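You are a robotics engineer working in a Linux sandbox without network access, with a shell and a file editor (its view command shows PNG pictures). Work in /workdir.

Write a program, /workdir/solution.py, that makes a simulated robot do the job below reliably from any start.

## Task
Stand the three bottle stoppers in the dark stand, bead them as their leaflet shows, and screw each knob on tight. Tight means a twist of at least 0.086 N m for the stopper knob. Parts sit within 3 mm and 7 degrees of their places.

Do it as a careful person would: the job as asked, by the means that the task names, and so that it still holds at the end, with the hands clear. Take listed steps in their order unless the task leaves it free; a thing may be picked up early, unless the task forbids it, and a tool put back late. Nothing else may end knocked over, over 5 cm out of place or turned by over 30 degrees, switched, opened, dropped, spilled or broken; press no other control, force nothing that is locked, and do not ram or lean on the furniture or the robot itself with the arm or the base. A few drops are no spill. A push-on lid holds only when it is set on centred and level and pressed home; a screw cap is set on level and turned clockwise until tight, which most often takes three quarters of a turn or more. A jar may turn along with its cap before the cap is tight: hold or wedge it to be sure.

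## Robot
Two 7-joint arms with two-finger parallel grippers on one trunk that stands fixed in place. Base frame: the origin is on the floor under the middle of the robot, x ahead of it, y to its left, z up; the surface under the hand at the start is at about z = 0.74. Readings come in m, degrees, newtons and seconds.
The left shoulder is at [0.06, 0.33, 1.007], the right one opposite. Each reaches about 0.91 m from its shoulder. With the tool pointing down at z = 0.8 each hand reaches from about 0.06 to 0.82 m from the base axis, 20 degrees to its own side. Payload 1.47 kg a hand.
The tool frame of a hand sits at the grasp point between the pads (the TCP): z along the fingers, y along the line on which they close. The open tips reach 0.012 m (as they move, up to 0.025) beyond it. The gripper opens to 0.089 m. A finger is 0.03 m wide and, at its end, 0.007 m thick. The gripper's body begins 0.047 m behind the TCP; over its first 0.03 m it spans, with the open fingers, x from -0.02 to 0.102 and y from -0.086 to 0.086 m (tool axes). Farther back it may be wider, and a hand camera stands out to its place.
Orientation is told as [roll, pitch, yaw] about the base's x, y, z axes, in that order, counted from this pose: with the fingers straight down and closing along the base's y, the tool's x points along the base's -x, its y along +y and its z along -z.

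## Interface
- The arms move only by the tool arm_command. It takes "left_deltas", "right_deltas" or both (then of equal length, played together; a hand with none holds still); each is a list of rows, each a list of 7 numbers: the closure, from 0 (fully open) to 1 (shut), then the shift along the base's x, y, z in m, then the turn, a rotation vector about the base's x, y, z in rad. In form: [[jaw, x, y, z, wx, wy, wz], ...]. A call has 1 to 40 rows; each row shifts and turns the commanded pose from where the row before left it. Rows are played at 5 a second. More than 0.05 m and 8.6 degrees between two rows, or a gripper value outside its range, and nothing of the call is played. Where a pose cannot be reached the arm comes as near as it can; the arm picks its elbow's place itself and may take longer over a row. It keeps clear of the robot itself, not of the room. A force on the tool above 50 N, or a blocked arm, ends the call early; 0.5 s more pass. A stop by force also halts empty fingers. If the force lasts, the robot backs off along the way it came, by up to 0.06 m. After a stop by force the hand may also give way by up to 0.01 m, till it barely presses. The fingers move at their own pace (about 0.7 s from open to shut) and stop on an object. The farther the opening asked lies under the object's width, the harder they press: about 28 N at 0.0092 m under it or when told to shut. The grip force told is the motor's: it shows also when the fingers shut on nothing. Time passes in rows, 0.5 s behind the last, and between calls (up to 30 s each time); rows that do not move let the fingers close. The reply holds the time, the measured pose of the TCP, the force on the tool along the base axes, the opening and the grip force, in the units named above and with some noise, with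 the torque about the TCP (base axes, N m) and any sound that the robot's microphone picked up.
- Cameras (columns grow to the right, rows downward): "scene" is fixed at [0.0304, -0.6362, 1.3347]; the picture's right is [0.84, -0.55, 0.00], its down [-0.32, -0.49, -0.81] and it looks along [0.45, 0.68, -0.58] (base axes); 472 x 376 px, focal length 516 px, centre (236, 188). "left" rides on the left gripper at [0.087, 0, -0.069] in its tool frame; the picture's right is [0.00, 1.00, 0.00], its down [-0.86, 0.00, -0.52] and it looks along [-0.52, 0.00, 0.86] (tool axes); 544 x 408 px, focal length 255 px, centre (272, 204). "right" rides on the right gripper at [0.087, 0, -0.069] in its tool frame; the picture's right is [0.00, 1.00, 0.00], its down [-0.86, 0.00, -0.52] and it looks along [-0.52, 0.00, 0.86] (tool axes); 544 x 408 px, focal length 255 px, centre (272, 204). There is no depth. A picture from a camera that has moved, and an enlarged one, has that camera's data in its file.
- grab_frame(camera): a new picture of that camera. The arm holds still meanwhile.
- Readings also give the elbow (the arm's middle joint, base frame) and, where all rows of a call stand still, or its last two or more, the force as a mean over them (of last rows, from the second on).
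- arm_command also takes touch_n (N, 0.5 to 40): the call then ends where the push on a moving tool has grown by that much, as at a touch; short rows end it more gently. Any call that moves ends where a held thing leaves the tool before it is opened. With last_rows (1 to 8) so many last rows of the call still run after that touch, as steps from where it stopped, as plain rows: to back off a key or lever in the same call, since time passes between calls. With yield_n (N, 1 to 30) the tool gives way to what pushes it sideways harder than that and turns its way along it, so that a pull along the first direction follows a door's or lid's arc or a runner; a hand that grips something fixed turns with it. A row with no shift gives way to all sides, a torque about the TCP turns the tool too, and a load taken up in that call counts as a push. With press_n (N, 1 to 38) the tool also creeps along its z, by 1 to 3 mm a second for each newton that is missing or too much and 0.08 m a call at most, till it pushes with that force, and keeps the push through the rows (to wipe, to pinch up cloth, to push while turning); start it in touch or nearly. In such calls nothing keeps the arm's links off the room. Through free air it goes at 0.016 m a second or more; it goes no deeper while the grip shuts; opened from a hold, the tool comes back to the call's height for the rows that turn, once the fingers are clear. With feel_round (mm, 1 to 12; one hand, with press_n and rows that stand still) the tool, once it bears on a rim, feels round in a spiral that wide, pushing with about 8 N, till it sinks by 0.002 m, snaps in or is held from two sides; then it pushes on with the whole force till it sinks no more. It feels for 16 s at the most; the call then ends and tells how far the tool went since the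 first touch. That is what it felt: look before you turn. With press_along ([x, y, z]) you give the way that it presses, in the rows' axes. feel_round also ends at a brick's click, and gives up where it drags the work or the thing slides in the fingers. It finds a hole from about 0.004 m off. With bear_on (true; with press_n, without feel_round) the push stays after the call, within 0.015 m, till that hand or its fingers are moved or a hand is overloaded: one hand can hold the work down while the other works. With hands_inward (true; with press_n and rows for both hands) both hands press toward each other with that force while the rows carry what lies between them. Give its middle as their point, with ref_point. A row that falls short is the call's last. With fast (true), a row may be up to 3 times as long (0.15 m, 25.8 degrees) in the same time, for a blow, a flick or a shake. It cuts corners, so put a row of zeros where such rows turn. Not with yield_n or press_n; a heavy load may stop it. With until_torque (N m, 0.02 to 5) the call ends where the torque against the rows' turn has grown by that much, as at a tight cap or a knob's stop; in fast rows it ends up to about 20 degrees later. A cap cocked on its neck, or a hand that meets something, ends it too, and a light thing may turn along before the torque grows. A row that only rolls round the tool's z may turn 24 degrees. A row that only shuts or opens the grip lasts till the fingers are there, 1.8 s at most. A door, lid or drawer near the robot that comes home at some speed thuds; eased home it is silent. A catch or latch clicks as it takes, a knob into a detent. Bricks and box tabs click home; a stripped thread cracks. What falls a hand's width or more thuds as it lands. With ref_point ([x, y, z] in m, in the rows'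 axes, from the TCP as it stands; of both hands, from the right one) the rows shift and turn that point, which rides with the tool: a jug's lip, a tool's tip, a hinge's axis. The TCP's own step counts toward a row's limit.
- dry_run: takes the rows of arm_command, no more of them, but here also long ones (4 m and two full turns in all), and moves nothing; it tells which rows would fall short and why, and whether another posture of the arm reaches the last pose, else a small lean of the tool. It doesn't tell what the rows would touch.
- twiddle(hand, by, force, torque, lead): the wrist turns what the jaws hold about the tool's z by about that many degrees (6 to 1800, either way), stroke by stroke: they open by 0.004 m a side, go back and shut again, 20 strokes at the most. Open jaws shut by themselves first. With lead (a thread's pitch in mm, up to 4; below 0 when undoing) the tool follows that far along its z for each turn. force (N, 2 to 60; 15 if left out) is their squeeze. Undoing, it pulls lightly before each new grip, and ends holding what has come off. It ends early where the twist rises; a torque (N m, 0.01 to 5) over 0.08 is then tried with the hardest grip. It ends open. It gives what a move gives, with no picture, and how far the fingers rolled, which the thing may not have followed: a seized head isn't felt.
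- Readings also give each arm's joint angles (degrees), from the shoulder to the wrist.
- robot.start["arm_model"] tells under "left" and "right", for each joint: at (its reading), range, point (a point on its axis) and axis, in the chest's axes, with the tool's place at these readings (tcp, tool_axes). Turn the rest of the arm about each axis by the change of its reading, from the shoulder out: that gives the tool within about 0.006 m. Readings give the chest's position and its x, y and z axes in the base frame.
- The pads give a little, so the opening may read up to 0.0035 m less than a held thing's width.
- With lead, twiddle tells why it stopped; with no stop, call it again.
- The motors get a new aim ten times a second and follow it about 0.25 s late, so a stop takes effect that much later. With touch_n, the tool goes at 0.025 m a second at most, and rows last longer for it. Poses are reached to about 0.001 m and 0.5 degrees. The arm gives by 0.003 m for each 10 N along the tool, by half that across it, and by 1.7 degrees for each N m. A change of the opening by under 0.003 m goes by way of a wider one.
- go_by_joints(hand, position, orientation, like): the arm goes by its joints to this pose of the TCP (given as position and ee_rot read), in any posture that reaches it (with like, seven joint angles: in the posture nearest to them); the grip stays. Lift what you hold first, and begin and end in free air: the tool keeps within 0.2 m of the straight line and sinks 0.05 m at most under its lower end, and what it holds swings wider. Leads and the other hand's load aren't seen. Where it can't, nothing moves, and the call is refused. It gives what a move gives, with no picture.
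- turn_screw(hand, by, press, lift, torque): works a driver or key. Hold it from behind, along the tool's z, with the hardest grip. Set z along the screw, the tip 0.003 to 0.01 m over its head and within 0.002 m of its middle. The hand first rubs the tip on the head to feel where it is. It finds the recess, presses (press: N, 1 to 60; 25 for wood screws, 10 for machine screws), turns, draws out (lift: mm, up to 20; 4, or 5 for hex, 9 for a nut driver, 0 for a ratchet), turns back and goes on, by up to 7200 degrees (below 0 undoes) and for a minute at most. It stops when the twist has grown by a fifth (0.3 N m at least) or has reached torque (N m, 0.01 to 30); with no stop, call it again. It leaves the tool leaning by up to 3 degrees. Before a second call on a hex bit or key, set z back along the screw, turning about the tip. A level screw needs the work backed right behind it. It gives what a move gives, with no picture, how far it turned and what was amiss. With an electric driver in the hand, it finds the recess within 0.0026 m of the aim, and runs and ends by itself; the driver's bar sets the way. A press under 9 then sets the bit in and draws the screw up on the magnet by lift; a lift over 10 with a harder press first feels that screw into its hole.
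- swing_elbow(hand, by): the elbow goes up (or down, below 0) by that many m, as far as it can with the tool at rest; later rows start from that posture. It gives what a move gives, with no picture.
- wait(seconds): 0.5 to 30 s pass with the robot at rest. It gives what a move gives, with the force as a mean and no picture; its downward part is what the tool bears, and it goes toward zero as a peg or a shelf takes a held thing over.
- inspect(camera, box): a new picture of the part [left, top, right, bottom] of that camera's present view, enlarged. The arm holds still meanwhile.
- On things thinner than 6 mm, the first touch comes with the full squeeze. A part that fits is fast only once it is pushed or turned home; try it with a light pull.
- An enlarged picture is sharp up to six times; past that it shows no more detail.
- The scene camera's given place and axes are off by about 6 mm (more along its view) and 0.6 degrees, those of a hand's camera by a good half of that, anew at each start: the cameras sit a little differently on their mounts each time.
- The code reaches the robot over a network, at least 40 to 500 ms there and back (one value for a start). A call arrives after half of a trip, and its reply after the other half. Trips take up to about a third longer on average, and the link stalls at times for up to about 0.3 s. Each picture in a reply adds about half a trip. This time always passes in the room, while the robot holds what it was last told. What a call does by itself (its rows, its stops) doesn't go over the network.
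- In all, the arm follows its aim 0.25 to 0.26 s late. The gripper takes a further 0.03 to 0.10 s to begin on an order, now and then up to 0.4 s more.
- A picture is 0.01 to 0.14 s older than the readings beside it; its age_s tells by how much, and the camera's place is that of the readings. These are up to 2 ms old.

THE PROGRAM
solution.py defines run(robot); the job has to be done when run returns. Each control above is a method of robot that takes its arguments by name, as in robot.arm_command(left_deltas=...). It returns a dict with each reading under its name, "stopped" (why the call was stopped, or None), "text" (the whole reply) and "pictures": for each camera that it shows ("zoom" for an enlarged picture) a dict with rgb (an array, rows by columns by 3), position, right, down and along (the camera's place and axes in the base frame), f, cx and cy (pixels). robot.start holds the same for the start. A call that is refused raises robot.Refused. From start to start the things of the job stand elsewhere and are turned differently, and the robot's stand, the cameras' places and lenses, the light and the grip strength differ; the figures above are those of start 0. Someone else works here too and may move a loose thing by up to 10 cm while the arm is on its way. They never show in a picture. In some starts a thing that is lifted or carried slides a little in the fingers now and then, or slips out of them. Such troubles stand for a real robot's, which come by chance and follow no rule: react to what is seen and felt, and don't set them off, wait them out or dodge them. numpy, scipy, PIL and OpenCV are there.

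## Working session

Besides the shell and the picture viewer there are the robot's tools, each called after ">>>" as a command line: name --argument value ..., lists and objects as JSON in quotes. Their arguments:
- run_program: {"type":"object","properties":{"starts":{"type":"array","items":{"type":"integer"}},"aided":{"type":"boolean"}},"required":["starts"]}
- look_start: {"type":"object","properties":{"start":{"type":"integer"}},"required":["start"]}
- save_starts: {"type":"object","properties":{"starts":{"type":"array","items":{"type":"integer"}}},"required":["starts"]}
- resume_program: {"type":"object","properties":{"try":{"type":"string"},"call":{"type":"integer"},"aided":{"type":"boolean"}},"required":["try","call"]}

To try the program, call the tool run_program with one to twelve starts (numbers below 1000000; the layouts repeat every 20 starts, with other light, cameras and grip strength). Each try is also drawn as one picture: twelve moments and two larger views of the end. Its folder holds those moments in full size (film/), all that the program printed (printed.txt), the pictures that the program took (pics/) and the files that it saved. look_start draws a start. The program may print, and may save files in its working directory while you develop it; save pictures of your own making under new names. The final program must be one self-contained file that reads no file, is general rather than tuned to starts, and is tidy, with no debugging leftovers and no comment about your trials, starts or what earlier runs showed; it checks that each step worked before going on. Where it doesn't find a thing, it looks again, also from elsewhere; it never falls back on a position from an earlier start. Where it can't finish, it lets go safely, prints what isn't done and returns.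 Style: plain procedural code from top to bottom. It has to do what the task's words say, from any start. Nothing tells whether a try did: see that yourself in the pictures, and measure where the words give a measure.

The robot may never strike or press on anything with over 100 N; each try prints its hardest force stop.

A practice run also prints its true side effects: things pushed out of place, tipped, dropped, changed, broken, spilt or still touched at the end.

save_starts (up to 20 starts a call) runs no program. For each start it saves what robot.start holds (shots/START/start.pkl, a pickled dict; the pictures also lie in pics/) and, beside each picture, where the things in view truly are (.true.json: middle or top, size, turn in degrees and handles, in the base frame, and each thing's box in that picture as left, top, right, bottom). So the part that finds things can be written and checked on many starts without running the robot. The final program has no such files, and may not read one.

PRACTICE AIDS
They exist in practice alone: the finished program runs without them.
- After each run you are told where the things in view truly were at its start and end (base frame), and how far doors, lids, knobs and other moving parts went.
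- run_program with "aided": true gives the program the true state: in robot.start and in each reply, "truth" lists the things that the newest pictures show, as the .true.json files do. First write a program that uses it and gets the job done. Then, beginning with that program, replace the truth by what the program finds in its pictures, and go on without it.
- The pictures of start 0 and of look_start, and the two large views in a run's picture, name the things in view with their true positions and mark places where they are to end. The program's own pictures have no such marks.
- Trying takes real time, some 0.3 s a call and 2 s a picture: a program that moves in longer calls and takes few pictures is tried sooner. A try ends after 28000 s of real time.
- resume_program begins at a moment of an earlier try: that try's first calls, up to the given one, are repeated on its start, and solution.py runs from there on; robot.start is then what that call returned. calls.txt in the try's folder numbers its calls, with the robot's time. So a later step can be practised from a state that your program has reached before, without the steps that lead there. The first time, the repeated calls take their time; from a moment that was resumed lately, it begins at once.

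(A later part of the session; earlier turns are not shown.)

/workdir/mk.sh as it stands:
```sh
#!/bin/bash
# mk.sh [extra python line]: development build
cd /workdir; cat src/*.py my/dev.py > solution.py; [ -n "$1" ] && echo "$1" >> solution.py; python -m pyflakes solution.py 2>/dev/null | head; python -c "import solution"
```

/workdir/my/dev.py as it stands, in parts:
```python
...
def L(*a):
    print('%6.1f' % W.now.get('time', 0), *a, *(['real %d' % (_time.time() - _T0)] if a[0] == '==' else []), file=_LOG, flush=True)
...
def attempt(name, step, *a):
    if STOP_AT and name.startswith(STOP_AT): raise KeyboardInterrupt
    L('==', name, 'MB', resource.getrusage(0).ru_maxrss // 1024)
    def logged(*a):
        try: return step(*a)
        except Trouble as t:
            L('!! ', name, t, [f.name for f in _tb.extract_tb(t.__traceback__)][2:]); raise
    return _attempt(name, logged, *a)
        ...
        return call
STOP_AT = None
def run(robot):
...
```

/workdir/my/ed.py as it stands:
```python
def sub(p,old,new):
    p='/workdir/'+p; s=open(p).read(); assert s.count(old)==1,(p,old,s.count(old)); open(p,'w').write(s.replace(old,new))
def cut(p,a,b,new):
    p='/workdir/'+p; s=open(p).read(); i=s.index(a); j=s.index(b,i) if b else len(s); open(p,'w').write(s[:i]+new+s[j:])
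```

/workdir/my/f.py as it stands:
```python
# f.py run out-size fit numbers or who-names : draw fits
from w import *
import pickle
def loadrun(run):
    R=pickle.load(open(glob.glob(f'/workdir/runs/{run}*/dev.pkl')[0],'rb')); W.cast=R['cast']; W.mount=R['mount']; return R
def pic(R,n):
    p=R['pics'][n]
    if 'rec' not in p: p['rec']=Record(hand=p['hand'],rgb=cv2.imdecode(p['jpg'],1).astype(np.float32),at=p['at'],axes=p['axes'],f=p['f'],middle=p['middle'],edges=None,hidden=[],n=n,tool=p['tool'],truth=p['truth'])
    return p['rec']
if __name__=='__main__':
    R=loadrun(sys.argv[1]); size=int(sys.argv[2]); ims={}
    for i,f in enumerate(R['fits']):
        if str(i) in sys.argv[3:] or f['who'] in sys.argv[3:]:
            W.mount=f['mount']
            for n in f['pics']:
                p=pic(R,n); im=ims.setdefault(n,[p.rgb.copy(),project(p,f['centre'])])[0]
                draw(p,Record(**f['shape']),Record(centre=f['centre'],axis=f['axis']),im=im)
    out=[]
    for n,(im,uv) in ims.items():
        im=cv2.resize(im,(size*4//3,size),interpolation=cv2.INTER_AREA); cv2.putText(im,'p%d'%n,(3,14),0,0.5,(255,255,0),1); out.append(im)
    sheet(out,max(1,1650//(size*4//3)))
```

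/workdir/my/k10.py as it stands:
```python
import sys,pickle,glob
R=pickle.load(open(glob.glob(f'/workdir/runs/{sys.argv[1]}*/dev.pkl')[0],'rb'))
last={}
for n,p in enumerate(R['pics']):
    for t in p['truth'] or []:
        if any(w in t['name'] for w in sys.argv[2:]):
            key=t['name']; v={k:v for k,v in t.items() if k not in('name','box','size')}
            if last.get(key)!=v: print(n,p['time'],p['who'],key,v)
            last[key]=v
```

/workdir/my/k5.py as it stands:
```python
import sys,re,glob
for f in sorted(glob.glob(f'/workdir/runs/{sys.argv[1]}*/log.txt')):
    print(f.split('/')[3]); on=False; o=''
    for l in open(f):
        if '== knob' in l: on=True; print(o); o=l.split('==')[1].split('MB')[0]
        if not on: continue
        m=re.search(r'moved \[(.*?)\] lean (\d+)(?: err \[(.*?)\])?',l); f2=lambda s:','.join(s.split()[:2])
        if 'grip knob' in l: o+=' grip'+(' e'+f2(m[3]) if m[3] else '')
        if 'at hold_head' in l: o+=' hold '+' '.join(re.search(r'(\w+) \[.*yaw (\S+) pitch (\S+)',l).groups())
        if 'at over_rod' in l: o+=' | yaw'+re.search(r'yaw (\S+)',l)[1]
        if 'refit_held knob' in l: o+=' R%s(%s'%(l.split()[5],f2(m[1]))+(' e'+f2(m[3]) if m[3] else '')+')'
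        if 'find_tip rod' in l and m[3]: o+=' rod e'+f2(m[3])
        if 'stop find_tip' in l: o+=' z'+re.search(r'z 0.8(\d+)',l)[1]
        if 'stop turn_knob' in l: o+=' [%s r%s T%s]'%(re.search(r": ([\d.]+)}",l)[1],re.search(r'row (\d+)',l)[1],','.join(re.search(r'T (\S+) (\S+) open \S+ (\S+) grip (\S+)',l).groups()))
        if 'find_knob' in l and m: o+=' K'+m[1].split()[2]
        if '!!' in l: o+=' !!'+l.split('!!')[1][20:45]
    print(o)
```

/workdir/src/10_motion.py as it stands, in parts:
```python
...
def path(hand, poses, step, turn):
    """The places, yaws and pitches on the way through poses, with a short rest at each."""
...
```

View /workdir/runs/028_start186/film.png

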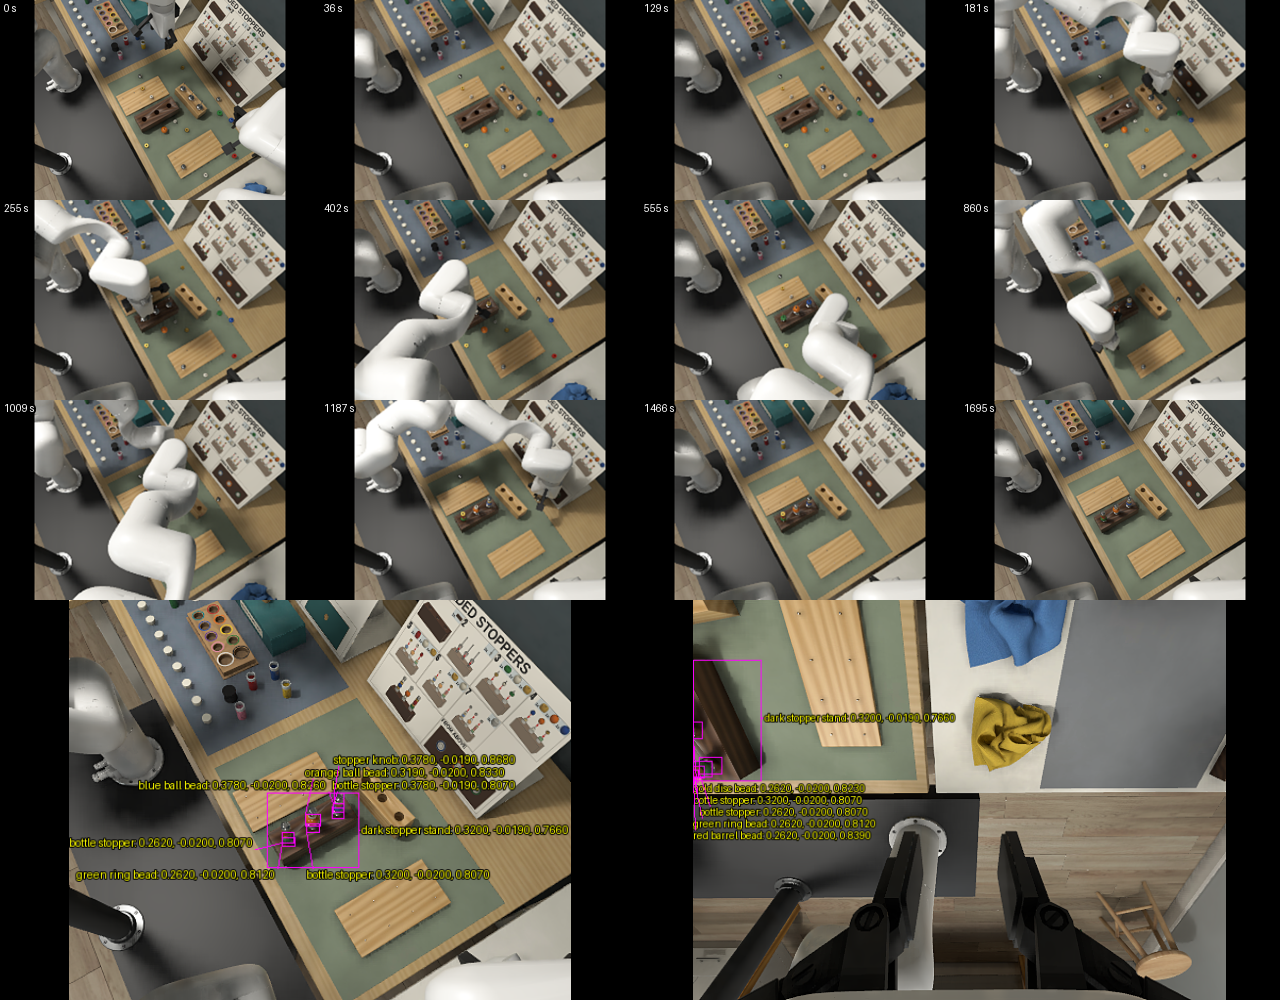

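```bash
cd /workdir; python my/k5.py 028 2>&1 | sed 's/0\.02[0-9]*,//g' | cut -c1-330; grep -h -c on_rod runs/028*/log.txt; grep -h 'on_rod' runs/028*/log.txt | awk '$6<0.3' | cut -c1-120
```

```text
028_start180

 knob on stopper 1  grip e-0.,-0.1 hold left 275 -55 | yaw0 R0.36(-0.7,-0.7 e-0.3,-0.5) rod e0.2,-1. z901 K2. [0.065 r12 T-0.01,-27.8] [0.13 r6 T-0.03,0.01,28.2] [0.13 r3 T-0.03,0.06,27.5] K-1.8
 knob on stopper 2  grip hold left -5 -60 | yaw0 R0.37(0.,-0.4) rod e-0.8,-1.1 z900 K1.5 [0.065 r2 T0.0,0.06,27.9] [0.13 r11 T-0.03,0.03,28.1] [0.13 r3 T-0.07,0.07,27.8] K-2.
 knob on stopper 3  grip hold right -279 -55 | yaw260 R0.31(-1.5,1.4) rod e-1.8,0.1 z900 K1.7 [0.065 r12 T-0.04,0.05,27.5] [0.13 r12 T-0.07,0.05,27.7] [0.13 r3 T-0.06,0.07,27.7] K-1.9
028_start181

 knob on stopper 1  grip e-0.,-0.3 hold left 274 -55 | yaw0 R0.35(-0.6,-0.3 e-1.,0.1) rod e-1.5,-0.3 z897 K1.9 [0.065 r12 T-0.07,0.09,28.3] [0.13 r6 T-0.05,0.06,27.6] [0.13 r3 T-0.08,0.1,28.0] K-1.3
 knob on stopper 2  grip hold left 5 -65 | yaw-10 R0.36(-1.,0.1) rod e-1.3,0.6 z901 K2. [0.065 r12 T-0.04,0.01,27.5] [0.13 r6 T-0.04,0.04,28.0] [0.13 r3 T-0.07,0.06,27.6] K-2.3
 knob on stopper 3  grip hold right -280 -55 | yaw259 R0.30(-1.9,2.6) rod e-1.7,1.5 z902 K3.1 [0.065 r12 T-0.06,0.09,28.0] [0.13 r8 T-0.05,0.05,27.3] [0.13 r3 T-0.06,0.08,28.1] K-1.4
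028_start183

 knob on stopper 1  grip e0.9,-0.7 hold left 270 -55 | yaw0 R0.38(-0.2,-0. e0.,-0.4) rod e1.6,-0.6 K1.9 [0.065 r2 T-0.05,0.06,25.9] [0.13 r8 T-0.06,0.07,26.0] [0.13 r3 T-0.1,0.06,25.6] K-1.7
 knob on stopper 2  grip hold right -295 -65 | yaw269 R0.31(0.7,-1.8) rod e-0.5,-1.4 z930 R0.32(0.1,0.2) rod e-0.,-0.4 z901 K1.9 [0.065 r3 T-0.03,25.7] [0.13 r7 T-0.04,25.7] [0.13 r2 T-0.07,0.1,25.8] K-1.9
 knob on stopper 3  grip hold right -280 -55 | yaw269 R0.28(0.9,0.6) rod e1.6,-0.8 z902 K1.9 [0.065 r3 T-0.04,0.04,26.0] [0.13 r13 T-0.05,0.05,26.3] [0.13 r2 T-0.08,0.1,26.2] K-2.1
028_start184

 knob on stopper 1  grip hold right -15 -55 | yaw280 R0.32(-1.2,-3.3) rod e-1.4,-2.7 z931 K3.6 [0.065 r12 T-0.03,28.3] [0.13 r10 T-0.07,0.09,27.5] [0.13 r3 T-0.1,0.08,28.2] K-0.3
 knob on stopper 2  grip e0.9,-1. hold left 10 -65 | yaw0 R0.31(1.7,-0.4 e-0.,-0.5) rod e0.,-1.1 z909 K1.5 [0.065 r12 T-0.06,28.4] [0.13 r6 T-0.04,0.04,28.2] [0.13 r2 T-0.09,0.07,27.2] K-2.3
 knob on stopper 3  grip hold right -269 -55 | yaw260 R0.29(-0.7,0.1) rod e-1.1,-2. z912 K3.2 [0.065 r2 T-0.07,0.08,27.9] [0.13 r6 T-0.08,0.09,28.4] [0.13 r3 T-0.09,0.11,27.3] K-0.7
028_start185

 knob on stopper 1  grip grip hold left 274 -55 | yaw-10 R0.41(0.1,-0.8) rod e-0.5,-0.7 z934 K2. [0.065 r2 T-0.05,0.03,27.9] [0.13 r9 T-0.1,0.1,28.3] [0.13 r3 T-0.05,0.08,27.5] K-1.5
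 knob on stopper 2  grip hold left 5 -65 | yaw-9 R0.42(-0.4,-1.) rod e-0.,-0.6 z927 K2. [0.065 r2 T-0.06,0.0,28.2] [0.13 r7 T-0.05,0.08,28.3] [0.13 r3 T-0.08,0.07,28.3] K-1.8
 knob on stopper 3  grip e-0.5,-0.9 hold left 10 -55 | yaw-19 R0.42(-0.6,-0.5 e-0.,-1.1) rod e-0.3,-0.8 z901 K2.8 [0.065 r2 T0.01,28.1] [0.13 r16 T-0.08,0.07,28.4] [0.13 r3 T-0.05,0.06,27.7] K-1.4
028_start186

 knob on stopper 1  grip e-0.1,-0.8 hold left 244 -55 | yaw0 R0.36(-1.2,-0.4 e0.2,-0.7) rod e0.1,-0.6 z896 K1.7 [0.065 r12 T-0.04,0.04,26.6] [0.13 r9 T--0.01,26.5] [0.13 r3 T-0.05,0.04,27.0] K-1.9
 knob on stopper 2  grip hold right -264 -65 | yaw259 R0.29(-0.8,-2.7) rod e-2.2,-1.6 z900 K2.5 [0.065 r12 T-0.06,27.1] [0.13 r7 T-0.07,0.06,26.8] [0.13 r2 T-0.04,-0.01,26.6] K-1.4
 knob on stopper 3  grip hold right 9 -55 | yaw249 R0.29(-0.4,-0.6) rod e-0.6,-0.9 z902 K2.2 [0.065 r12 T-0.03,26.3] [0.13 r7 T-0.08,0.05,27.0] [0.13 r3 T-0.07,27.0] K-1.6
028_start191

 knob on stopper 1  grip e0.7,-0.2 hold left 280 -55 | yaw0 R0.41(0.2,-0.3 e0.3,-0.4) rod e0.3,-1. z897 K1.4 [0.065 r2 T-0.06,0.04,19.9] [0.13 r9 T-0.06,0.11,20.0] [0.13 r3 T-0.04,20.7] K-2.6
 knob on stopper 2  grip e-0.9,-0.1 hold right 0 -65 | yaw280 R0.25(-0.3,-3. e0.2,-4.) rod e-1.,-2.1 z913 !!the thread did not catch  grip e-0.8,-0.1 hold right 0 -65 | yaw280 R0.26(-0.3,-1.8 e0.1,-3.1) rod e-0.4,-0.5 K2.6 [0.065 r2 T-0.05,20.4] [0.13 r11 T-0.01,0.06,19.9] [0.13 r3 T-0.03,0.03,20.6] K-0.8
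 knob on stopper 3  grip hold right -274 -55 | yaw269 R0.23(-0.9,-0.8) rod e-0.5,-0.6 z912 K3. [0.065 r12 T-0.06,0.07,19.9] [0.13 r16 T-0.04,0.04,20.3] [0.13 r2 T-0.05,0.04,20.4] K-1.3
028_start193

 knob on stopper 1  grip e-0.2,-0.7 hold left 280 -55 | yaw0 R0.32(-0.7,-0.4 e0.2,-0.2) rod e0.,-0.9 z935 R0.33(0.4,0.1 e0.9,-0.6) rod e0.4,-0.8 z935 K2.6 [0.065 r12 T-0.05,0.07,28.2] [0.13 r7 T-0.01,0.0,27.9] [0.13 r3 T-0.08,0.11,28.2] K-1.4
 knob on stopper 2  grip grip hold left 4 -65 | yaw-9 R0.37(-0.2,-0.2) rod e-0.2,-1.2 z911 K2.3 [0.065 r2 T-0.03,27.9] [0.13 r6 T-0.04,0.05,27.7] [0.13 r3 T-0.05,0.08,27.6] K-1.5
 knob on stopper 3  grip hold right -280 -55 | yaw270 R0.21(-0.8,-0.5) rod e-2.,-2.4 z900 K2.8 [0.065 r12 T-0.06,0.05,28.1] [0.13 r9 T-0.05,27.8] [0.13 r2 T-0.06,0.07,27.4] K-0.4
028_start195

 knob on stopper 1  grip hold left 275 -55 | yaw-10 R0.39(1.2,-1.1) rod e0.1,-1.1 z904 K2.3 [0.065 r2 T-0.06,0.04,20.1] [0.13 r8 T-0.06,0.08,20.9] [0.13 r3 T-0.05,0.07,20.7] K-1.
 knob on stopper 2  grip hold right -4 -65 | yaw269 R0.32(0.7,-1.6) rod e0.8,-0.6 z897 K2.2 [0.065 r2 T-0.05,0.01,21.1] [0.13 r5 T-0.03,0.07,20.9] [0.13 r2 T-0.04,0.07,21.2] K-1.6
 knob on stopper 3  grip e0.5,-1.4 hold right -279 -55 | yaw259 R0.35(1.,0.1 e0.3,-1.4) rod e0.4,-1.2 z906 K1.7 [0.065 r3 T-0.05,0.01,20.8] [0.13 r9 T-0.03,0.03,20.9] [0.13 r10 T-0.05,0.01,20.4] K-1.6
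028_start199

 knob on stopper 1  grip hold right -20 -55 | yaw280 R0.29(-1.8,0.4) rod e-1.5,-2. z900 K1.7 [0.065 r12 T-0.03,0.01,27.6] [0.13 r7 T-0.05,0.05,27.7] [0.13 r3 T-27.5] K-2.1
 knob on stopper 2  grip e0.,-0.5 grip e-0.2,-0.4 hold left -5 -65 | yaw-9 R0.34(0.3,-0.4 e-0.2,-0.6) rod e-0.1,-0.6 z904 K2.2 [0.065 r2 T-0.01,0.06,28.0] [0.13 r7 T-0.03,0.03,27.8] [0.13 r3 T-0.05,0.08,28.4] K-1.8
 knob on stopper 3  grip hold right -280 -55 | yaw260 R0.27(-1.1,0.4) rod e-2.1,-0.9 z904 K1.5 [0.065 r3 T-0.04,0.06,28.2] [0.13 r13 T-0.11,0.05,27.8] [0.13 r2 T-0.09,0.07,27.7] K-2.3
12
13
11
11
11
11
12
13
11
12
 374.2   fit#47 on_rod gold p41 -0.05 moved [ 4.5 -3.9  1.4] lean 0 err [ 5.5 -3.3  5.4]
 425.2   fit#66 on_rod blue p56 -0.02 moved [-3.  -1.4 -0. ] lean 0
 478.0   fit#72 on_rod blue p63 0.28 moved [-0.2  0.3 -0.5] lean 0 err [-2.2  0.4 -0.5]
 884.1   fit#116 on_rod gold p107 -0.02 moved [-6.  -0.5  0.5] lean 0
 604.9   fit#75 on_rod orange p52 0.28 moved [-0.4 -0.2  0. ] lean 0 err [-0.3 -0.4  0. ]
1559.1   fit#137 on_rod knob p107 -0.09 moved [-5.7  2.8 -4. ] lean 0 err [-2.7  2.8 14. ]
 764.9   fit#97 on_rod white p79 -0.03 moved [-3.9 -0.2 -0.1] lean 0
1073.8   fit#124 on_rod gold p111 -0.08 moved [-3.1  2.3 -0.9] lean 0
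 496.7   fit#73 on_rod orange p61 -0.03 moved [-4.2  2.4  0.5] lean 0
```

```bash
cd /workdir && ls runs | sed 's/_start.*//' | uniq -c | tr '\n' ' '; echo; grep -il 'undo\|torque\|twist' runs/*/printed.txt | head -20; grep -l -i 'undo' my/*.py
```

```text
      1 002       1 003       1 004       1 005       1 006       1 007       1 008       1 009       1 010       1 011       1 012       1 013       1 014       4 015       2 016       6 017       1 018       1 019       6 020       1 021       4 022       1 023       8 024       4 025       1 026      10 027      10 028 
runs/003_start0/printed.txt
runs/006_start0/printed.txt
runs/008_start0/printed.txt
runs/011_start0/printed.txt
runs/014_start0/printed.txt
```

```bash
cd /workdir && for r in 011 014; do echo "## $r"; grep -i -n 'undo\|torque\|twist' runs/${r}_start0/printed.txt | cut -c1-220 | head -14; done; tail -30 runs/014_start0/printed.txt | cut -c1-200
```

```text
## 011
19:['fingers rolled: 500.0', 'strokes: 6', 'stopped: the twist at the wrist rose to the torque asked for']
## 014
3:STOP stopped in row 2 (right hand): the torque grew by the amount asked; th
4:0.05 -40.9 0.0177 [[-0.07, -0.04], [0.07, 0.01]] (16, [-94.0], []) ['stopped in row 2 (right hand): the torque grew by ']
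5:STOP stopped in row 2 (right hand): the torque grew by the amount asked; th
6:0.07 -41.5 0.0177 [[-0.02, -0.04], [0.06, 0.04]] (16, [-93.0], []) ['stopped in row 2 (right hand): the torque grew by ']
7:STOP stopped in row 2 (right hand): the torque grew by the amount asked; th
8:0.09 -43.0 0.0177 [[-0.07, -0.03], [0.07, 0.07]] (16, [-93.0], []) ['stopped in row 2 (right hand): the torque grew by ']
9:STOP stopped in row 2 (right hand): the torque grew by the amount asked; th
10:0.11 -45.9 0.0175 [[-0.06, 0.03], [0.1, 0.0]] (16, [-93.0], []) ['stopped in row 2 (right hand): the torque grew by ']
11:STOP stopped in row 3 (right hand): the torque grew by the amount asked; th
12:0.13 -52.7 0.0173 [[-0.09, -0.03], [0.1, 0.01]] (16, [-93.0], []) ['stopped in row 3 (right hand): the torque grew by ']
13:STOP stopped in row 3 (right hand): the torque grew by the amount asked; th
14:0.15 -67.5 0.0173 [[-0.06, -0.03], [0.06, 0.02]] (16, [-94.0], []) ['stopped in row 3 (right hand): the torque grew by ']
15:STOP stopped in row 5 (right hand): the torque grew by the amount asked; th
16:0.18 -89.2 0.0177 [[-0.12, -0.03], [0.14, 0.03]] (16, [-94.0], []) ['stopped in row 5 (right hand): the torque grew by ']
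330.7 right [0.3842, -0.0797, 0.8892] [0.2, -0.1, -39.8] F [-0.2, 0.0, -0.1] T [0.0, 0.0, -0.04] w 0.0177 27.7
(16, [-94.0], [])
STOP stopped in row 2 (right hand): the torque grew by the amount asked; th
0.05 -40.9 0.0177 [[-0.07, -0.04], [0.07, 0.01]] (16, [-94.0], []) ['stopped in row 2 (right hand): the torque grew by ']
STOP stopped in row 2 (right hand): the torque grew by the amount asked; th
0.07 -41.5 0.0177 [[-0.02, -0.04], [0.06, 0.04]] (16, [-93.0], []) ['stopped in row 2 (right hand): the torque grew by ']
STOP stopped in row 2 (right hand): the torque grew by the amount asked; th
0.09 -43.0 0.0177 [[-0.07, -0.03], [0.07, 0.07]] (16, [-93.0], []) ['stopped in row 2 (right hand): the torque grew by ']
STOP stopped in row 2 (right hand): the torque grew by the amount asked; th
0.11 -45.9 0.0175 [[-0.06, 0.03], [0.1, 0.0]] (16, [-93.0], []) ['stopped in row 2 (right hand): the torque grew by ']
STOP stopped in row 3 (right hand): the torque grew by the amount asked; th
0.13 -52.7 0.0173 [[-0.09, -0.03], [0.1, 0.01]] (16, [-93.0], []) ['stopped in row 3 (right hand): the torque grew by ']
STOP stopped in row 3 (right hand): the torque grew by the amount asked; th
0.15 -67.5 0.0173 [[-0.06, -0.03], [0.06, 0.02]] (16, [-94.0], []) ['stopped in row 3 (right hand): the torque grew by ']
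STOP stopped in row 5 (right hand): the torque grew by the amount asked; th
0.18 -89.2 0.0177 [[-0.12, -0.03], [0.14, 0.03]] (16, [-94.0], []) ['stopped in row 5 (right hand): the torque grew by ']
(16, [-94.0], [])
```

```bash
cd /workdir && python - <<'E'
import sys; sys.path.insert(0,'my')
from ed import *
sub('my/dev.py',"    L('==', name,","    if ONLY and not any(w in name for w in ONLY): return True\n    L('==', name,")
sub('my/dev.py',"STOP_AT = None","STOP_AT = ONLY = None")
E
./mk.sh "
ONLY = ['finding', 'stopper 2']
_tighten = tighten
def tighten(hand, stopper):
    _tighten(hand, stopper)
    arm = W.arm[hand]
    shift(hand, -0.03 * UP, 0.005)
    set_fingers(hand, 0)
    def read(tag):
        T = [[note(W.robot.wait(seconds=0.5))[h + '_wrist_torque'][2] for h in (hand, OTHER[hand])] for _ in range(8)]
        tr = W.robot.grab_frame(camera='scene').get('truth') or []
        print(tag, 'yaw %.1f' % bearing(tool(hand)[1][:, 1]), 'T', np.mean(T, 0).round(3).tolist(), [(t['name'][:9], t['yaw']) for t in tr if t['centre'][2] > 0.8 and abs(t['centre'][1] - stopper.centre[1]) < 0.01 and abs(t['centre'][0] - stopper.centre[0]) < 0.01 and 'stopper' in t['name']])
    read('gripped')
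    for k in range(6):
        roll(hand, arm.yaw - 1.5, 0.5); read('on')
    for k in range(8):
        roll(hand, arm.yaw + 2, 0.5); read('back')
    raise KeyboardInterrupt
"
```

```text
(no output)
```

>>> run_program --starts '[195,191]' --aided true

```text
start 195: the program ran to its end; ended at 400 s after 200 calls; force stops 0; side effects: none; picture: runs/029_start195/film.png
truly, at the start (base frame, m): dark stopper stand middle [0.435, -0.046, 0.766], turned 89.0 degrees; bottle stopper middle [0.574, -0.002, 0.807], turned -99.0 degrees; gold disc bead middle [0.414, 0.231, 0.745], turned 77.0 degrees; blue ball bead middle [0.298, -0.01, 0.75], turned 157.0 degrees; gold disc bead middle [0.498, -0.081, 0.745], turned -143.0 degrees; white ball bead middle [0.507, -0.263, 0.756], turned -149.0 degrees; bottle stopper middle [0.566, -0.054, 0.807], turned -99.0 degrees; white ball bead middle [0.423, -0.169, 0.747], turned 25.0 degrees; orange ball bead middle [0.367, -0.006, 0.753], turned 93.0 degrees; white ball bead middle [0.564, 0.062, 0.747], turned -158.0 degrees; bottle stopper middle [0.558, -0.105, 0.807], turned -99.0 degrees; green ring bead middle [0.278, -0.059, 0.746], turned 83.0 degrees; gold disc bead middle [0.309, 0.2, 0.745], turned 139.0 degrees; red barrel bead middle [0.362, -0.078, 0.751], turned 68.0 degrees; gold disc bead middle [0.577, -0.319, 0.745], turned 148.0 degrees; stopper knob middle [0.485, -0.168, 0.748], turned -146.0 degrees
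truly, at the end (base frame, m): dark stopper stand middle [0.434, -0.046, 0.766], turned 88.0 degrees; bottle stopper middle [0.574, -0.002, 0.807], turned -99.0 degrees; gold disc bead middle [0.414, 0.231, 0.745], turned 77.0 degrees; blue ball bead middle [0.298, -0.01, 0.75], turned 157.0 degrees; gold disc bead middle [0.498, -0.081, 0.745], turned -143.0 degrees; white ball bead middle [0.507, -0.263, 0.756], turned -149.0 degrees; bottle stopper middle [0.512, -0.115, 0.755], turned -131.0 degrees; white ball bead middle [0.423, -0.169, 0.747], turned 25.0 degrees; orange ball bead middle [0.367, -0.006, 0.753], turned 93.0 degrees; white ball bead middle [0.564, 0.062, 0.747], turned -158.0 degrees; bottle stopper middle [0.558, -0.105, 0.807], turned -99.0 degrees; green ring bead middle [0.278, -0.059, 0.746], turned 83.0 degrees; gold disc bead middle [0.309, 0.2, 0.745], turned 139.0 degrees; red barrel bead middle [0.362, -0.078, 0.751], turned 68.0 degrees; stopper knob middle [0.485, -0.168, 0.748], turned -146.0 degrees; stopper knob middle [0.342, -0.153, 0.748], turned -41.0 degrees
standing stopper 2: it does not go into the hole
standing stopper 2: it does not go into the hole
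standing stopper 2: the stopper is not where it should be
standing stopper 2: the stopper is not where it should be
standing stopper 2: the stopper is not where it should be
Not done: standing stopper 2, standing stopper 3, gold bead on stopper 1, white bead on stopper 2, green bead on stopper 3, blue bead on stopper 1, orange bead on stopper 2, gold bead on stopper 3, gold bead on stopper 1, white bead on stopper 2, red bead on stopper 3, white bead on stopper 1, gold bead on stopper 3, knob on stopper 1, knob on stopper 2, knob on stopper 3
time 399.9 calls 200 real 623 MB 325

start 191: the program ran to its end; ended at 1038 s after 599 calls; force stops 0; side effects: stopper knob0 is still touched; stopper is still touched; picture: runs/029_start191/film.png
truly, at the start (base frame, m): dark stopper stand middle [0.448, 0.061, 0.766], turned -90.0 degrees; bottle stopper middle [0.575, 0.109, 0.807], turned -89.0 degrees; gold disc bead middle [0.338, 0.066, 0.745], turned 166.0 degrees; blue ball bead middle [0.568, -0.192, 0.75], turned 20.0 degrees; white ball bead middle [0.552, -0.053, 0.747], turned 168.0 degrees; bottle stopper middle [0.576, 0.057, 0.807], turned -89.0 degrees; white ball bead middle [0.56, 0.204, 0.747], turned 173.0 degrees; orange ball bead middle [0.329, 0.012, 0.753], turned 121.0 degrees; white ball bead middle [0.267, 0.214, 0.747], turned -136.0 degrees; bottle stopper middle [0.577, 0.005, 0.807], turned -89.0 degrees; green ring bead middle [0.578, -0.1, 0.746], turned 132.0 degrees; gold disc bead middle [0.31, 0.267, 0.754], turned 95.0 degrees; red barrel bead middle [0.382, 0.053, 0.751], turned 99.0 degrees; gold disc bead middle [0.446, -0.075, 0.745], turned -161.0 degrees; stopper knob middle [0.336, -0.145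, 0.757], turned 77.0 degrees; stopper knob middle [0.572, 0.248, 0.748], turned 42.0 degrees
truly, at the end (base frame, m): dark stopper stand middle [0.448, 0.061, 0.766], turned -90.0 degrees; bottle stopper middle [0.575, 0.109, 0.807], turned -89.0 degrees; gold disc bead middle [0.338, 0.066, 0.745], turned 166.0 degrees; blue ball bead middle [0.568, -0.192, 0.75], turned 20.0 degrees; gold disc bead middle [0.281, 0.102, 0.745], turned -92.0 degrees; white ball bead middle [0.448, 0.061, 0.853], turned -144.0 degrees; bottle stopper middle [0.448, 0.061, 0.807], turned -91.0 degrees; white ball bead middle [0.449, 0.061, 0.813], turned 162.0 degrees; orange ball bead middle [0.448, 0.061, 0.833], turned 124.0 degrees; white ball bead middle [0.267, 0.214, 0.747], turned -136.0 degrees; gold disc bead middle [0.31, 0.267, 0.754], turned 95.0 degrees; red barrel bead middle [0.382, 0.053, 0.751], turned 99.0 degrees; gold disc bead middle [0.446, -0.075, 0.745], turned -161.0 degrees; stopper knob middle [0.448, 0.061, 0.868], turned -61.0 degrees; stopper knob middle [0.572, 0.248, 0.748], turned 42.0 degrees; pale stock block middle [0.576, 0.057, 0.766], turned -89.0 degrees
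gripped yaw 44.1 T [0.01, -0.014] [('bottle st', -91.0), ('stopper k', -66.0)]
on yaw 42.8 T [0.041, -0.045] [('bottle st', -91.0), ('stopper k', -66.0)]
on yaw 41.5 T [0.051, -0.055] [('bottle st', -91.0), ('stopper k', -67.0)]
on yaw 39.6 T [0.039, -0.074] [('bottle st', -91.0), ('stopper k', -68.0)]
on yaw 38.5 T [0.049, -0.056] [('bottle st', -91.0), ('stopper k', -68.0)]
on yaw 36.7 T [0.044, -0.044] [('bottle st', -91.0), ('stopper k', -69.0)]
on yaw 35.4 T [0.049, -0.06] [('bottle st', -91.0), ('stopper k', -70.0)]
back yaw 37.1 T [0.014, -0.036] [('bottle st', -91.0), ('stopper k', -70.0)]
back yaw 39.1 T [-0.004, -0.051] [('bottle st', -91.0), ('stopper k', -69.0)]
back yaw 41.3 T [-0.012, 0.0] [('bottle st', -91.0), ('stopper k', -69.0)]
back yaw 43.0 T [-0.016, 0.014] [('bottle st', -91.0), ('stopper k', -68.0)]
back yaw 45.1 T [-0.021, -0.032] [('bottle st', -91.0), ('stopper k', -67.0)]
back yaw 47.1 T [-0.029, 0.006] [('bottle st', -91.0), ('stopper k', -65.0)]
back yaw 49.1 T [-0.016, 0.016] [('bottle st', -91.0), ('stopper k', -63.0)]
back yaw 51.3 T [-0.011, 0.011] [('bottle st', -91.0), ('stopper k', -61.0)]
time 1037.5 calls 599 real 2129 MB 317
```

```bash
cd /workdir; cut -c1-210 runs/029_start195/log.txt | head -32; cd my; python k10.py 029_start195 'bottle' | grep -v "0.574, -0.002\|0.558, -0.105" | cut -c1-200 | head -20; python f.py 029_start195 400 sink_stopper refit_held grip
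```

```text
   7.1 == finding the things MB 97 real 6
  35.6 survey stand [432. -44.] 89 holder [566. -51.] go0.74(579,-319) wh0.70(423,-168) kn0.65(345,-152) wh0.59(506,-264) kn0.56(487,-168) go0.52(407,227) wh0.52(560,64) bl0.51(299,-8) kn0.50(571,100) go0.50(30
  79.9 calib right [-0.8  0.1  7.4  1.1  5.3 -7.8] [435.2 -45.9 792. ] 88.8
 105.7 calib left [-1.5 -3.4 -8.3  3.4  1.9  1.5] [435.6 -46.8 792. ] 88.8
 105.7 survey stand [437. -47.] 87 holder [566. -55.] go0.77(578,-317) wh0.76(564,61) wh0.75(423,-168) go0.74(415,229) re0.66(363,-78) kn0.65(341,-153) kn0.64(576,99) wh0.64(507,-263) bl0.61(298,-11) go0.61(310
 105.7 == standing stopper 2 MB 320 real 159
 128.3   fit#28 find_stopper stopper p16 0.20 moved [0.1 1.2 0. ] lean 0 err [0.1 0.2 0. ]
 132.2   at draw_stopper right [566. -54. 907.] yaw -180 pitch 0 cost 0.0 off [0.5 0.4 0. ] J [ 11  25  21  96 -10  61  35]
 132.2   fit#29 grip stopper p17 0.21 moved [-0.1  0.1  0. ] lean 0 err [-0.   0.3  0. ]
 150.9   at sink_stopper right [437. -47. 928.] yaw -180 pitch 0 cost 0.0 off [-0.6 -0.8  0.7] J [ 13   3  24 121  -1  57  38]
 150.9   fit#30 sink_stopper hole p18 0.25 moved [ 6.5 -0.8  0. ] lean 0
 150.9   fit#31 refit_held whole p18 -0.04 moved [ 0.8  0.6 -2.5] lean 5
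 158.7   stop sink_stopper {'touch_n': 5} row 9 (right hand): z 0.8757 F [0.4, 0.1, 1.0]
 160.9 !!  standing stopper 2 it does not go into the hole ['sink_stopper']
 193.9 survey stand [436. -47.] 89 holder [567. -56.] wh0.81(423,-168) wh0.78(564,61) go0.77(578,-317) go0.76(414,228) kn0.69(341,-153) wh0.66(507,-262) kn0.65(576,98) kn0.64(486,-168) bl0.62(298,-11) re0.57(36
 213.2   at sink_stopper right [436. -47. 928.] yaw -169 pitch 0 cost 0.0 off [-0.9  0.1 -1.4] J [  7   3  30 121  -2  56  28]
 213.2   fit#32 sink_stopper hole p27 0.13 moved [-6.2  5.7  0. ] lean 0
 213.2   fit#33 refit_held whole p27 -0.04 moved [ 1.2 -1.7  4.8] lean 4
 221.2   stop sink_stopper {'touch_n': 5} row 10 (right hand) z 0.8686 F [-0.8, -0.6, -0.7]
 223.6 !!  standing stopper 2 it does not go into the hole ['sink_stopper']
 256.1 survey stand [435. -47.] 89 holder [566. -55.] wh0.77(422,-168) go0.77(578,-317) go0.74(414,228) wh0.72(564,61) kn0.68(343,-153) wh0.68(507,-263) kn0.64(576,98) bl0.63(298,-10) kn0.61(485,-167) go0.50(31
 275.1   at sink_stopper right [435. -47. 928.] yaw -250 pitch 0 cost 0.0 off [-0.4  0.6  0.1] J [-11   4  49 121  -3  57 109]
 275.1   fit#34 sink_stopper hole p36 0.17 moved [ 7.4 -1.   0. ] lean 0
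 275.1   fit#35 refit_held whole p36 -0.04 moved [ 3.5  0.1 -6.1] lean 8
 293.2   fit#36 find_stopper stopper p37 -0.03 moved [-1.1  4.3  0. ] lean 0
 293.2 !!  standing stopper 2 the stopper is not where it should be ['find_stopper', 'locate']
 327.7 survey stand [435. -47.] 89 holder [567. -55.] go0.80(578,-318) wh0.79(564,61) wh0.76(423,-168) go0.73(414,229) kn0.68(341,-152) kn0.68(572,100) wh0.67(507,-263) re0.64(363,-78) bl0.62(298,-11) kn0.58(48
 347.4   fit#37 find_stopper stopper p46 0.01 moved [0.3 3.7 0. ] lean 0
 347.4 !!  standing stopper 2 the stopper is not where it should be ['find_stopper', 'locate']
 380.5 survey stand [435. -47.] 88 holder [567. -55.] go0.77(578,-317) gr0.75(279,-60) wh0.73(423,-168) wh0.70(564,61) kn0.69(343,-152) go0.67(414,229) wh0.66(507,-263) re0.66(362,-78) bl0.65(298,-10) wh0.62(57
 399.9   fit#38 find_stopper stopper p55 0.02 moved [-1.  -1.6  0. ] lean 0
 399.9 !!  standing stopper 2 the stopper is not where it should be ['find_stopper', 'locate']
0 9.2 prepare/logged bottle stopper {'centre': [0.566, -0.054, 0.807], 'yaw': -99.0, 'tilt': 0, 'foot_top_z': [0.747, 0.867]}
1 11.9 prepare/logged bottle stopper {'centre': [0.566, -0.054, 0.807], 'yaw': -99.0, 'tilt': 0, 'foot_top_z': [0.747, 0.867]}
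2 14.3 prepare/logged bottle stopper {'centre': [0.566, -0.054, 0.807], 'yaw': -99.0, 'tilt': 0, 'foot_top_z': [0.747, 0.867]}
3 17.1 prepare/logged bottle stopper {'centre': [0.566, -0.054, 0.807], 'yaw': -99.0, 'tilt': 0, 'foot_top_z': [0.747, 0.867]}
4 23.5 prepare/logged bottle stopper {'centre': [0.566, -0.054, 0.807], 'yaw': -99.0, 'tilt': 0, 'foot_top_z': [0.747, 0.867]}
5 26.3 prepare/logged bottle stopper {'centre': [0.566, -0.054, 0.807], 'yaw': -99.0, 'tilt': 0, 'foot_top_z': [0.747, 0.867]}
6 28.6 prepare/logged bottle stopper {'centre': [0.566, -0.054, 0.807], 'yaw': -99.0, 'tilt': 0, 'foot_top_z': [0.747, 0.867]}
7 31.3 prepare/logged bottle stopper {'centre': [0.566, -0.054, 0.807], 'yaw': -99.0, 'tilt': 0, 'foot_top_z': [0.747, 0.867]}
8 58.1 look/calibrate bottle stopper {'centre': [0.566, -0.054, 0.807], 'yaw': -99.0, 'tilt': 0, 'foot_top_z': [0.747, 0.867]}
9 62.0 look/calibrate bottle stopper {'centre': [0.566, -0.054, 0.807], 'yaw': -99.0, 'tilt': 0, 'foot_top_z': [0.747, 0.867]}
10 66.0 look/calibrate bottle stopper {'centre': [0.566, -0.054, 0.807], 'yaw': -99.0, 'tilt': 0, 'foot_top_z': [0.747, 0.867]}
11 69.8 look/calibrate bottle stopper {'centre': [0.566, -0.054, 0.807], 'yaw': -99.0, 'tilt': 0, 'foot_top_z': [0.747, 0.867]}
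12 87.5 look/calibrate bottle stopper {'centre': [0.566, -0.054, 0.807], 'yaw': -99.0, 'tilt': 0, 'foot_top_z': [0.747, 0.867]}
13 91.3 look/calibrate bottle stopper {'centre': [0.566, -0.054, 0.807], 'yaw': -99.0, 'tilt': 0, 'foot_top_z': [0.747, 0.867]}
14 95.3 look/calibrate bottle stopper {'centre': [0.566, -0.054, 0.807], 'yaw': -99.0, 'tilt': 0, 'foot_top_z': [0.747, 0.867]}
15 99.2 look/calibrate bottle stopper {'centre': [0.566, -0.054, 0.807], 'yaw': -99.0, 'tilt': 0, 'foot_top_z': [0.747, 0.867]}
16 128.3 look/find_stopper bottle stopper {'centre': [0.566, -0.054, 0.807], 'yaw': -99.0, 'tilt': 0, 'foot_top_z': [0.747, 0.867]}
17 132.2 grip/draw_stopper bottle stopper {'centre': [0.566, -0.054, 0.807], 'yaw': -99.0, 'tilt': 0, 'foot_top_z': [0.747, 0.867]}
18 150.9 sink_stopper/stand_stopper bottle stopper {'centre': [0.449, -0.048, 0.851], 'yaw': -104.0, 'tilt': 13, 'foot_top_z': [0.789, 0.913]}
19 167.7 attempt/attempt bottle stopper {'centre': [0.279, -0.233, 0.993], 'yaw': -99.0, 'tilt': 46, 'foot_top_z': [0.941, 1.046]}
```

View /workdir/my/a.png

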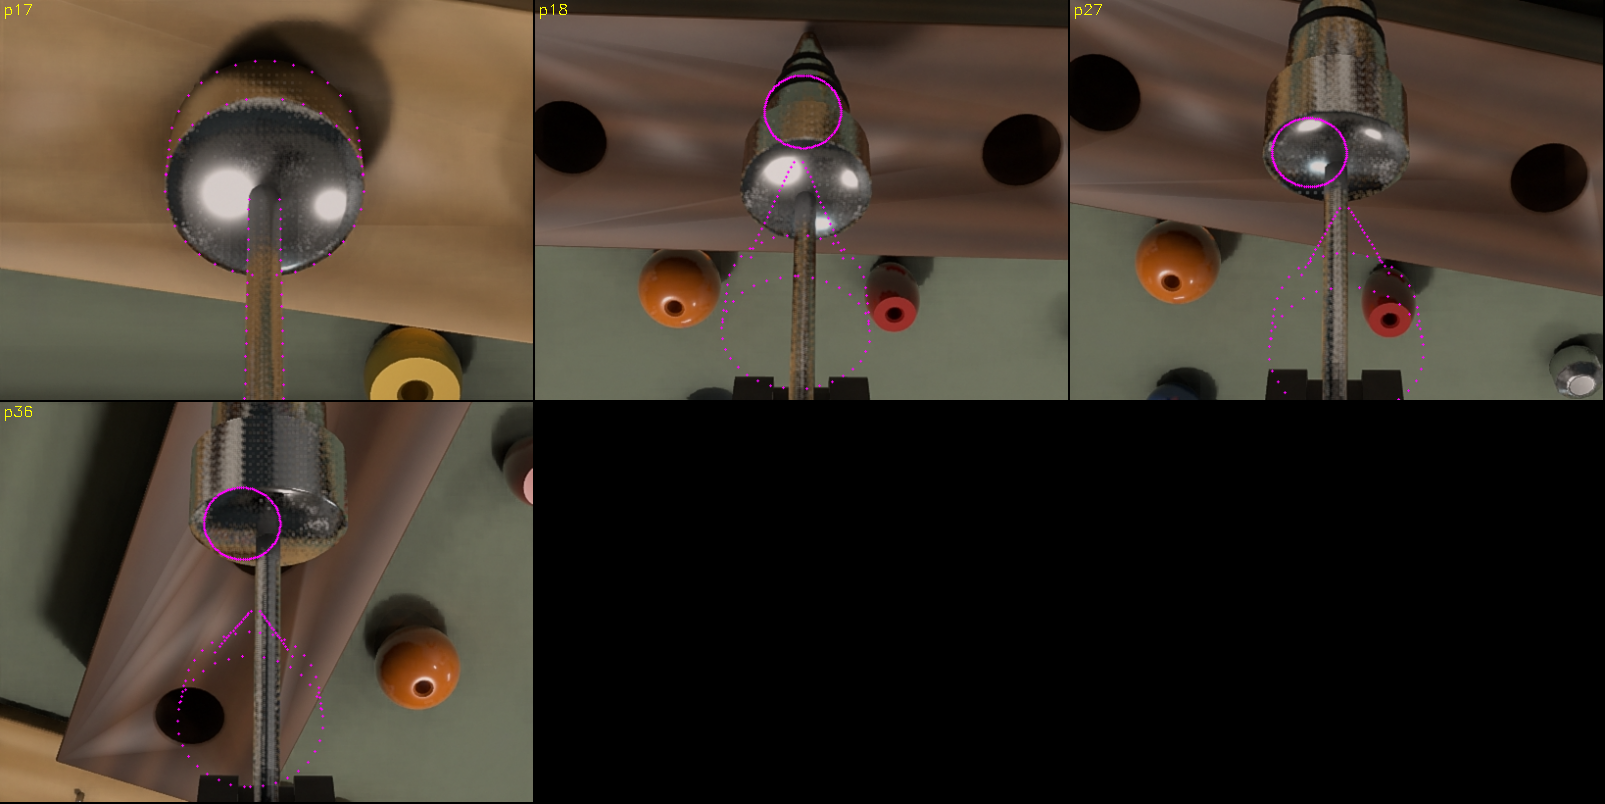

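```bash
cd /workdir && grep -B3 -A2 'slipped' runs/028*/log.txt | cut -c1-260; cd my; python k10.py 029_start195 'bottle' | grep -v "0.574, -0.002\|0.558, -0.105" | cut -c1-200 | sed -n '20,45p' | cut -c1-170; sed -n '/ 132\.2 s/,+14p' ../runs/029_start195/calls.txt | tr '\n' ';'; ls ../runs/029_start195 ../runs/029_start195/film
```

```text
runs/028_start180/log.txt- 286.3   at fetch left [425. 276. 808.] yaw 200 pitch 0 cost 8.0 off [0.4 0.1 1. ] J [ 11  -2  -3 149   0  33  29]
runs/028_start180/log.txt- 287.4   fit#46 grip gold p30 0.82 moved [0.4 0.3 0. ] lean 0 err [-1.7 -0.1  0. ]
runs/028_start180/log.txt- 298.9   SOUND heard: thud
runs/028_start180/log.txt: 302.7 !!  gold bead on stopper 1 it slipped out of the fingers ['over_rod', 'go_to_best', 'go_to_best', 'go', 'play', 'play']
runs/028_start180/log.txt- 341.4 survey stand [391. -24.] 83 holder [482. -14.] go0.70(301,131) wh0.69(259,83) wh0.68(310,-85) wh0.65(441,-264) gr0.63(295,-8) kn0.62(572,-65) bl0.60(332,-270) or0.55(551,-178) kn0.53(224,-125) go0.51(406,197) go0.49(239,40) kn0
runs/028_start180/log.txt- 374.2   fit#47 on_rod gold p41 -0.05 moved [ 4.5 -3.9  1.4] lean 0 err [ 5.5 -3.3  5.4]
--
runs/028_start181/log.txt- 796.4   at fetch left [628. 192. 799.] yaw 289 pitch 0 cost 9.0 off [-2.2  0.3 -0.6] J [ 20  33  -7 100   6  47 120]
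runs/028_start181/log.txt- 797.1   fit#115 grip gold p96 0.88 moved [-0.2  0.1  0. ] lean 0 err [-2.2  1.   0. ]
runs/028_start181/log.txt- 807.7   SOUND heard: thud
runs/028_start181/log.txt: 811.7 !!  gold bead on stopper 3 it slipped out of the fingers ['over_rod', 'go_to_best', 'go_to_best', 'go', 'play', 'play']
runs/028_start181/log.txt- 841.6 survey stand [404. -43.] 89 holder [506. -53.] kn0.71(333,-319) kn0.60(229,-2) go0.51(496,83) kn0.49(419,221) wh0.33(244,341)
runs/028_start181/log.txt- 884.1   fit#116 on_rod gold p107 -0.02 moved [-6.  -0.5  0.5] lean 0
19 167.7 attempt/attempt bottle stopper {'centre': [0.279, -0.233, 0.993], 'yaw': -99.0, 'tilt': 46, 'foot_top_z': [0.941, 1.046]}
20 170.4 attempt/attempt bottle stopper {'centre': [0.554, -0.232, 0.994], 'yaw': -99.0, 'tilt': 46, 'foot_top_z': [0.942, 1.047]}
21 172.5 attempt/attempt bottle stopper {'centre': [0.556, -0.077, 0.994], 'yaw': -99.0, 'tilt': 46, 'foot_top_z': [0.941, 1.047]}
22 175.3 attempt/attempt bottle stopper {'centre': [0.294, -0.076, 0.994], 'yaw': -99.0, 'tilt': 46, 'foot_top_z': [0.941, 1.047]}
23 181.6 attempt/attempt bottle stopper {'centre': [0.354, -0.42, 1.035], 'yaw': -101.0, 'tilt': 29, 'foot_top_z': [0.975, 1.095]}
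24 184.3 attempt/attempt bottle stopper {'centre': [0.354, -0.42, 1.035], 'yaw': -101.0, 'tilt': 29, 'foot_top_z': [0.975, 1.095]}
25 186.7 attempt/attempt bottle stopper {'centre': [0.354, -0.42, 1.035], 'yaw': -101.0, 'tilt': 29, 'foot_top_z': [0.975, 1.095]}
26 189.4 attempt/attempt bottle stopper {'centre': [0.354, -0.42, 1.035], 'yaw': -101.0, 'tilt': 29, 'foot_top_z': [0.975, 1.095]}
27 213.2 sink_stopper/stand_stopper bottle stopper {'centre': [0.458, -0.043, 0.861], 'yaw': -91.0, 'tilt': 29, 'foot_top_z': [0.802, 0.921]}
28 230.1 attempt/attempt bottle stopper {'centre': [0.294, -0.244, 1.003], 'yaw': -98.0, 'tilt': 58, 'foot_top_z': [0.958, 1.048]}
29 233.0 attempt/attempt bottle stopper {'centre': [0.584, -0.223, 1.002], 'yaw': -98.0, 'tilt': 58, 'foot_top_z': [0.957, 1.047]}
30 235.1 attempt/attempt bottle stopper {'centre': [0.574, -0.071, 1.002], 'yaw': -98.0, 'tilt': 58, 'foot_top_z': [0.958, 1.047]}
31 237.8 attempt/attempt bottle stopper {'centre': [0.306, -0.075, 1.002], 'yaw': -98.0, 'tilt': 58, 'foot_top_z': [0.957, 1.047]}
32 243.8 attempt/attempt bottle stopper {'centre': [0.362, -0.42, 1.041], 'yaw': -101.0, 'tilt': 40, 'foot_top_z': [0.986, 1.097]}
33 246.8 attempt/attempt bottle stopper {'centre': [0.362, -0.42, 1.041], 'yaw': -101.0, 'tilt': 40, 'foot_top_z': [0.986, 1.097]}
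34 249.1 attempt/attempt bottle stopper {'centre': [0.362, -0.42, 1.041], 'yaw': -101.0, 'tilt': 40, 'foot_top_z': [0.986, 1.097]}
35 251.7 attempt/attempt bottle stopper {'centre': [0.362, -0.42, 1.041], 'yaw': -101.0, 'tilt': 40, 'foot_top_z': [0.985, 1.097]}
36 275.1 sink_stopper/stand_stopper bottle stopper {'centre': [0.445, -0.076, 0.868], 'yaw': -171.0, 'tilt': 40, 'foot_top_z': [0.813, 0.924]}
37 293.2 look/find_stopper bottle stopper {'centre': [0.512, -0.115, 0.755], 'yaw': -131.0, 'tilt': 77, 'foot_top_z': [0.728, 0.783]}
38 300.8 attempt/attempt bottle stopper {'centre': [0.512, -0.115, 0.755], 'yaw': -131.0, 'tilt': 77, 'foot_top_z': [0.728, 0.783]}
39 303.8 attempt/attempt bottle stopper {'centre': [0.512, -0.115, 0.755], 'yaw': -131.0, 'tilt': 77, 'foot_top_z': [0.728, 0.783]}
40 306.3 attempt/attempt bottle stopper {'centre': [0.512, -0.115, 0.755], 'yaw': -131.0, 'tilt': 77, 'foot_top_z': [0.728, 0.783]}
41 309.1 attempt/attempt bottle stopper {'centre': [0.512, -0.115, 0.755], 'yaw': -131.0, 'tilt': 77, 'foot_top_z': [0.728, 0.783]}
42 315.5 attempt/attempt bottle stopper {'centre': [0.512, -0.115, 0.755], 'yaw': -131.0, 'tilt': 77, 'foot_top_z': [0.728, 0.783]}
43 318.1 attempt/attempt bottle stopper {'centre': [0.512, -0.115, 0.755], 'yaw': -131.0, 'tilt': 77, 'foot_top_z': [0.728, 0.783]}
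44 320.6 attempt/attempt bottle stopper {'centre': [0.512, -0.115, 0.755], 'yaw': -131.0, 'tilt': 77, 'foot_top_z': [0.728, 0.783]}
58 132.2 s arm_command;59 132.4 s inspect;60 133.8 s arm_command;61 134.9 s arm_command;62 136.1 s arm_command;63 137.2 s arm_command;64 140.4 s arm_command;65 141.5 s arm_command;66 142.7 s arm_command;67 143.8 s arm_command;68 145.0 s arm_command;69 147.3 s arm_command;70 148.9 s arm_command;71 149.1 s dry_run;72 150.9 s arm_command;../runs/029_start195:
calls.txt
dev.pkl
film
film.png
log.txt
pics
printed.txt
solution.py

../runs/029_start195/film:
00_0s.png
01_21s.png
02_55s.png
03_76s.png
04_95s.png
05_132s.png
06_159s.png
07_190s.png
08_233s.png
09_287s.png
10_344s.png
11_400s.png
```

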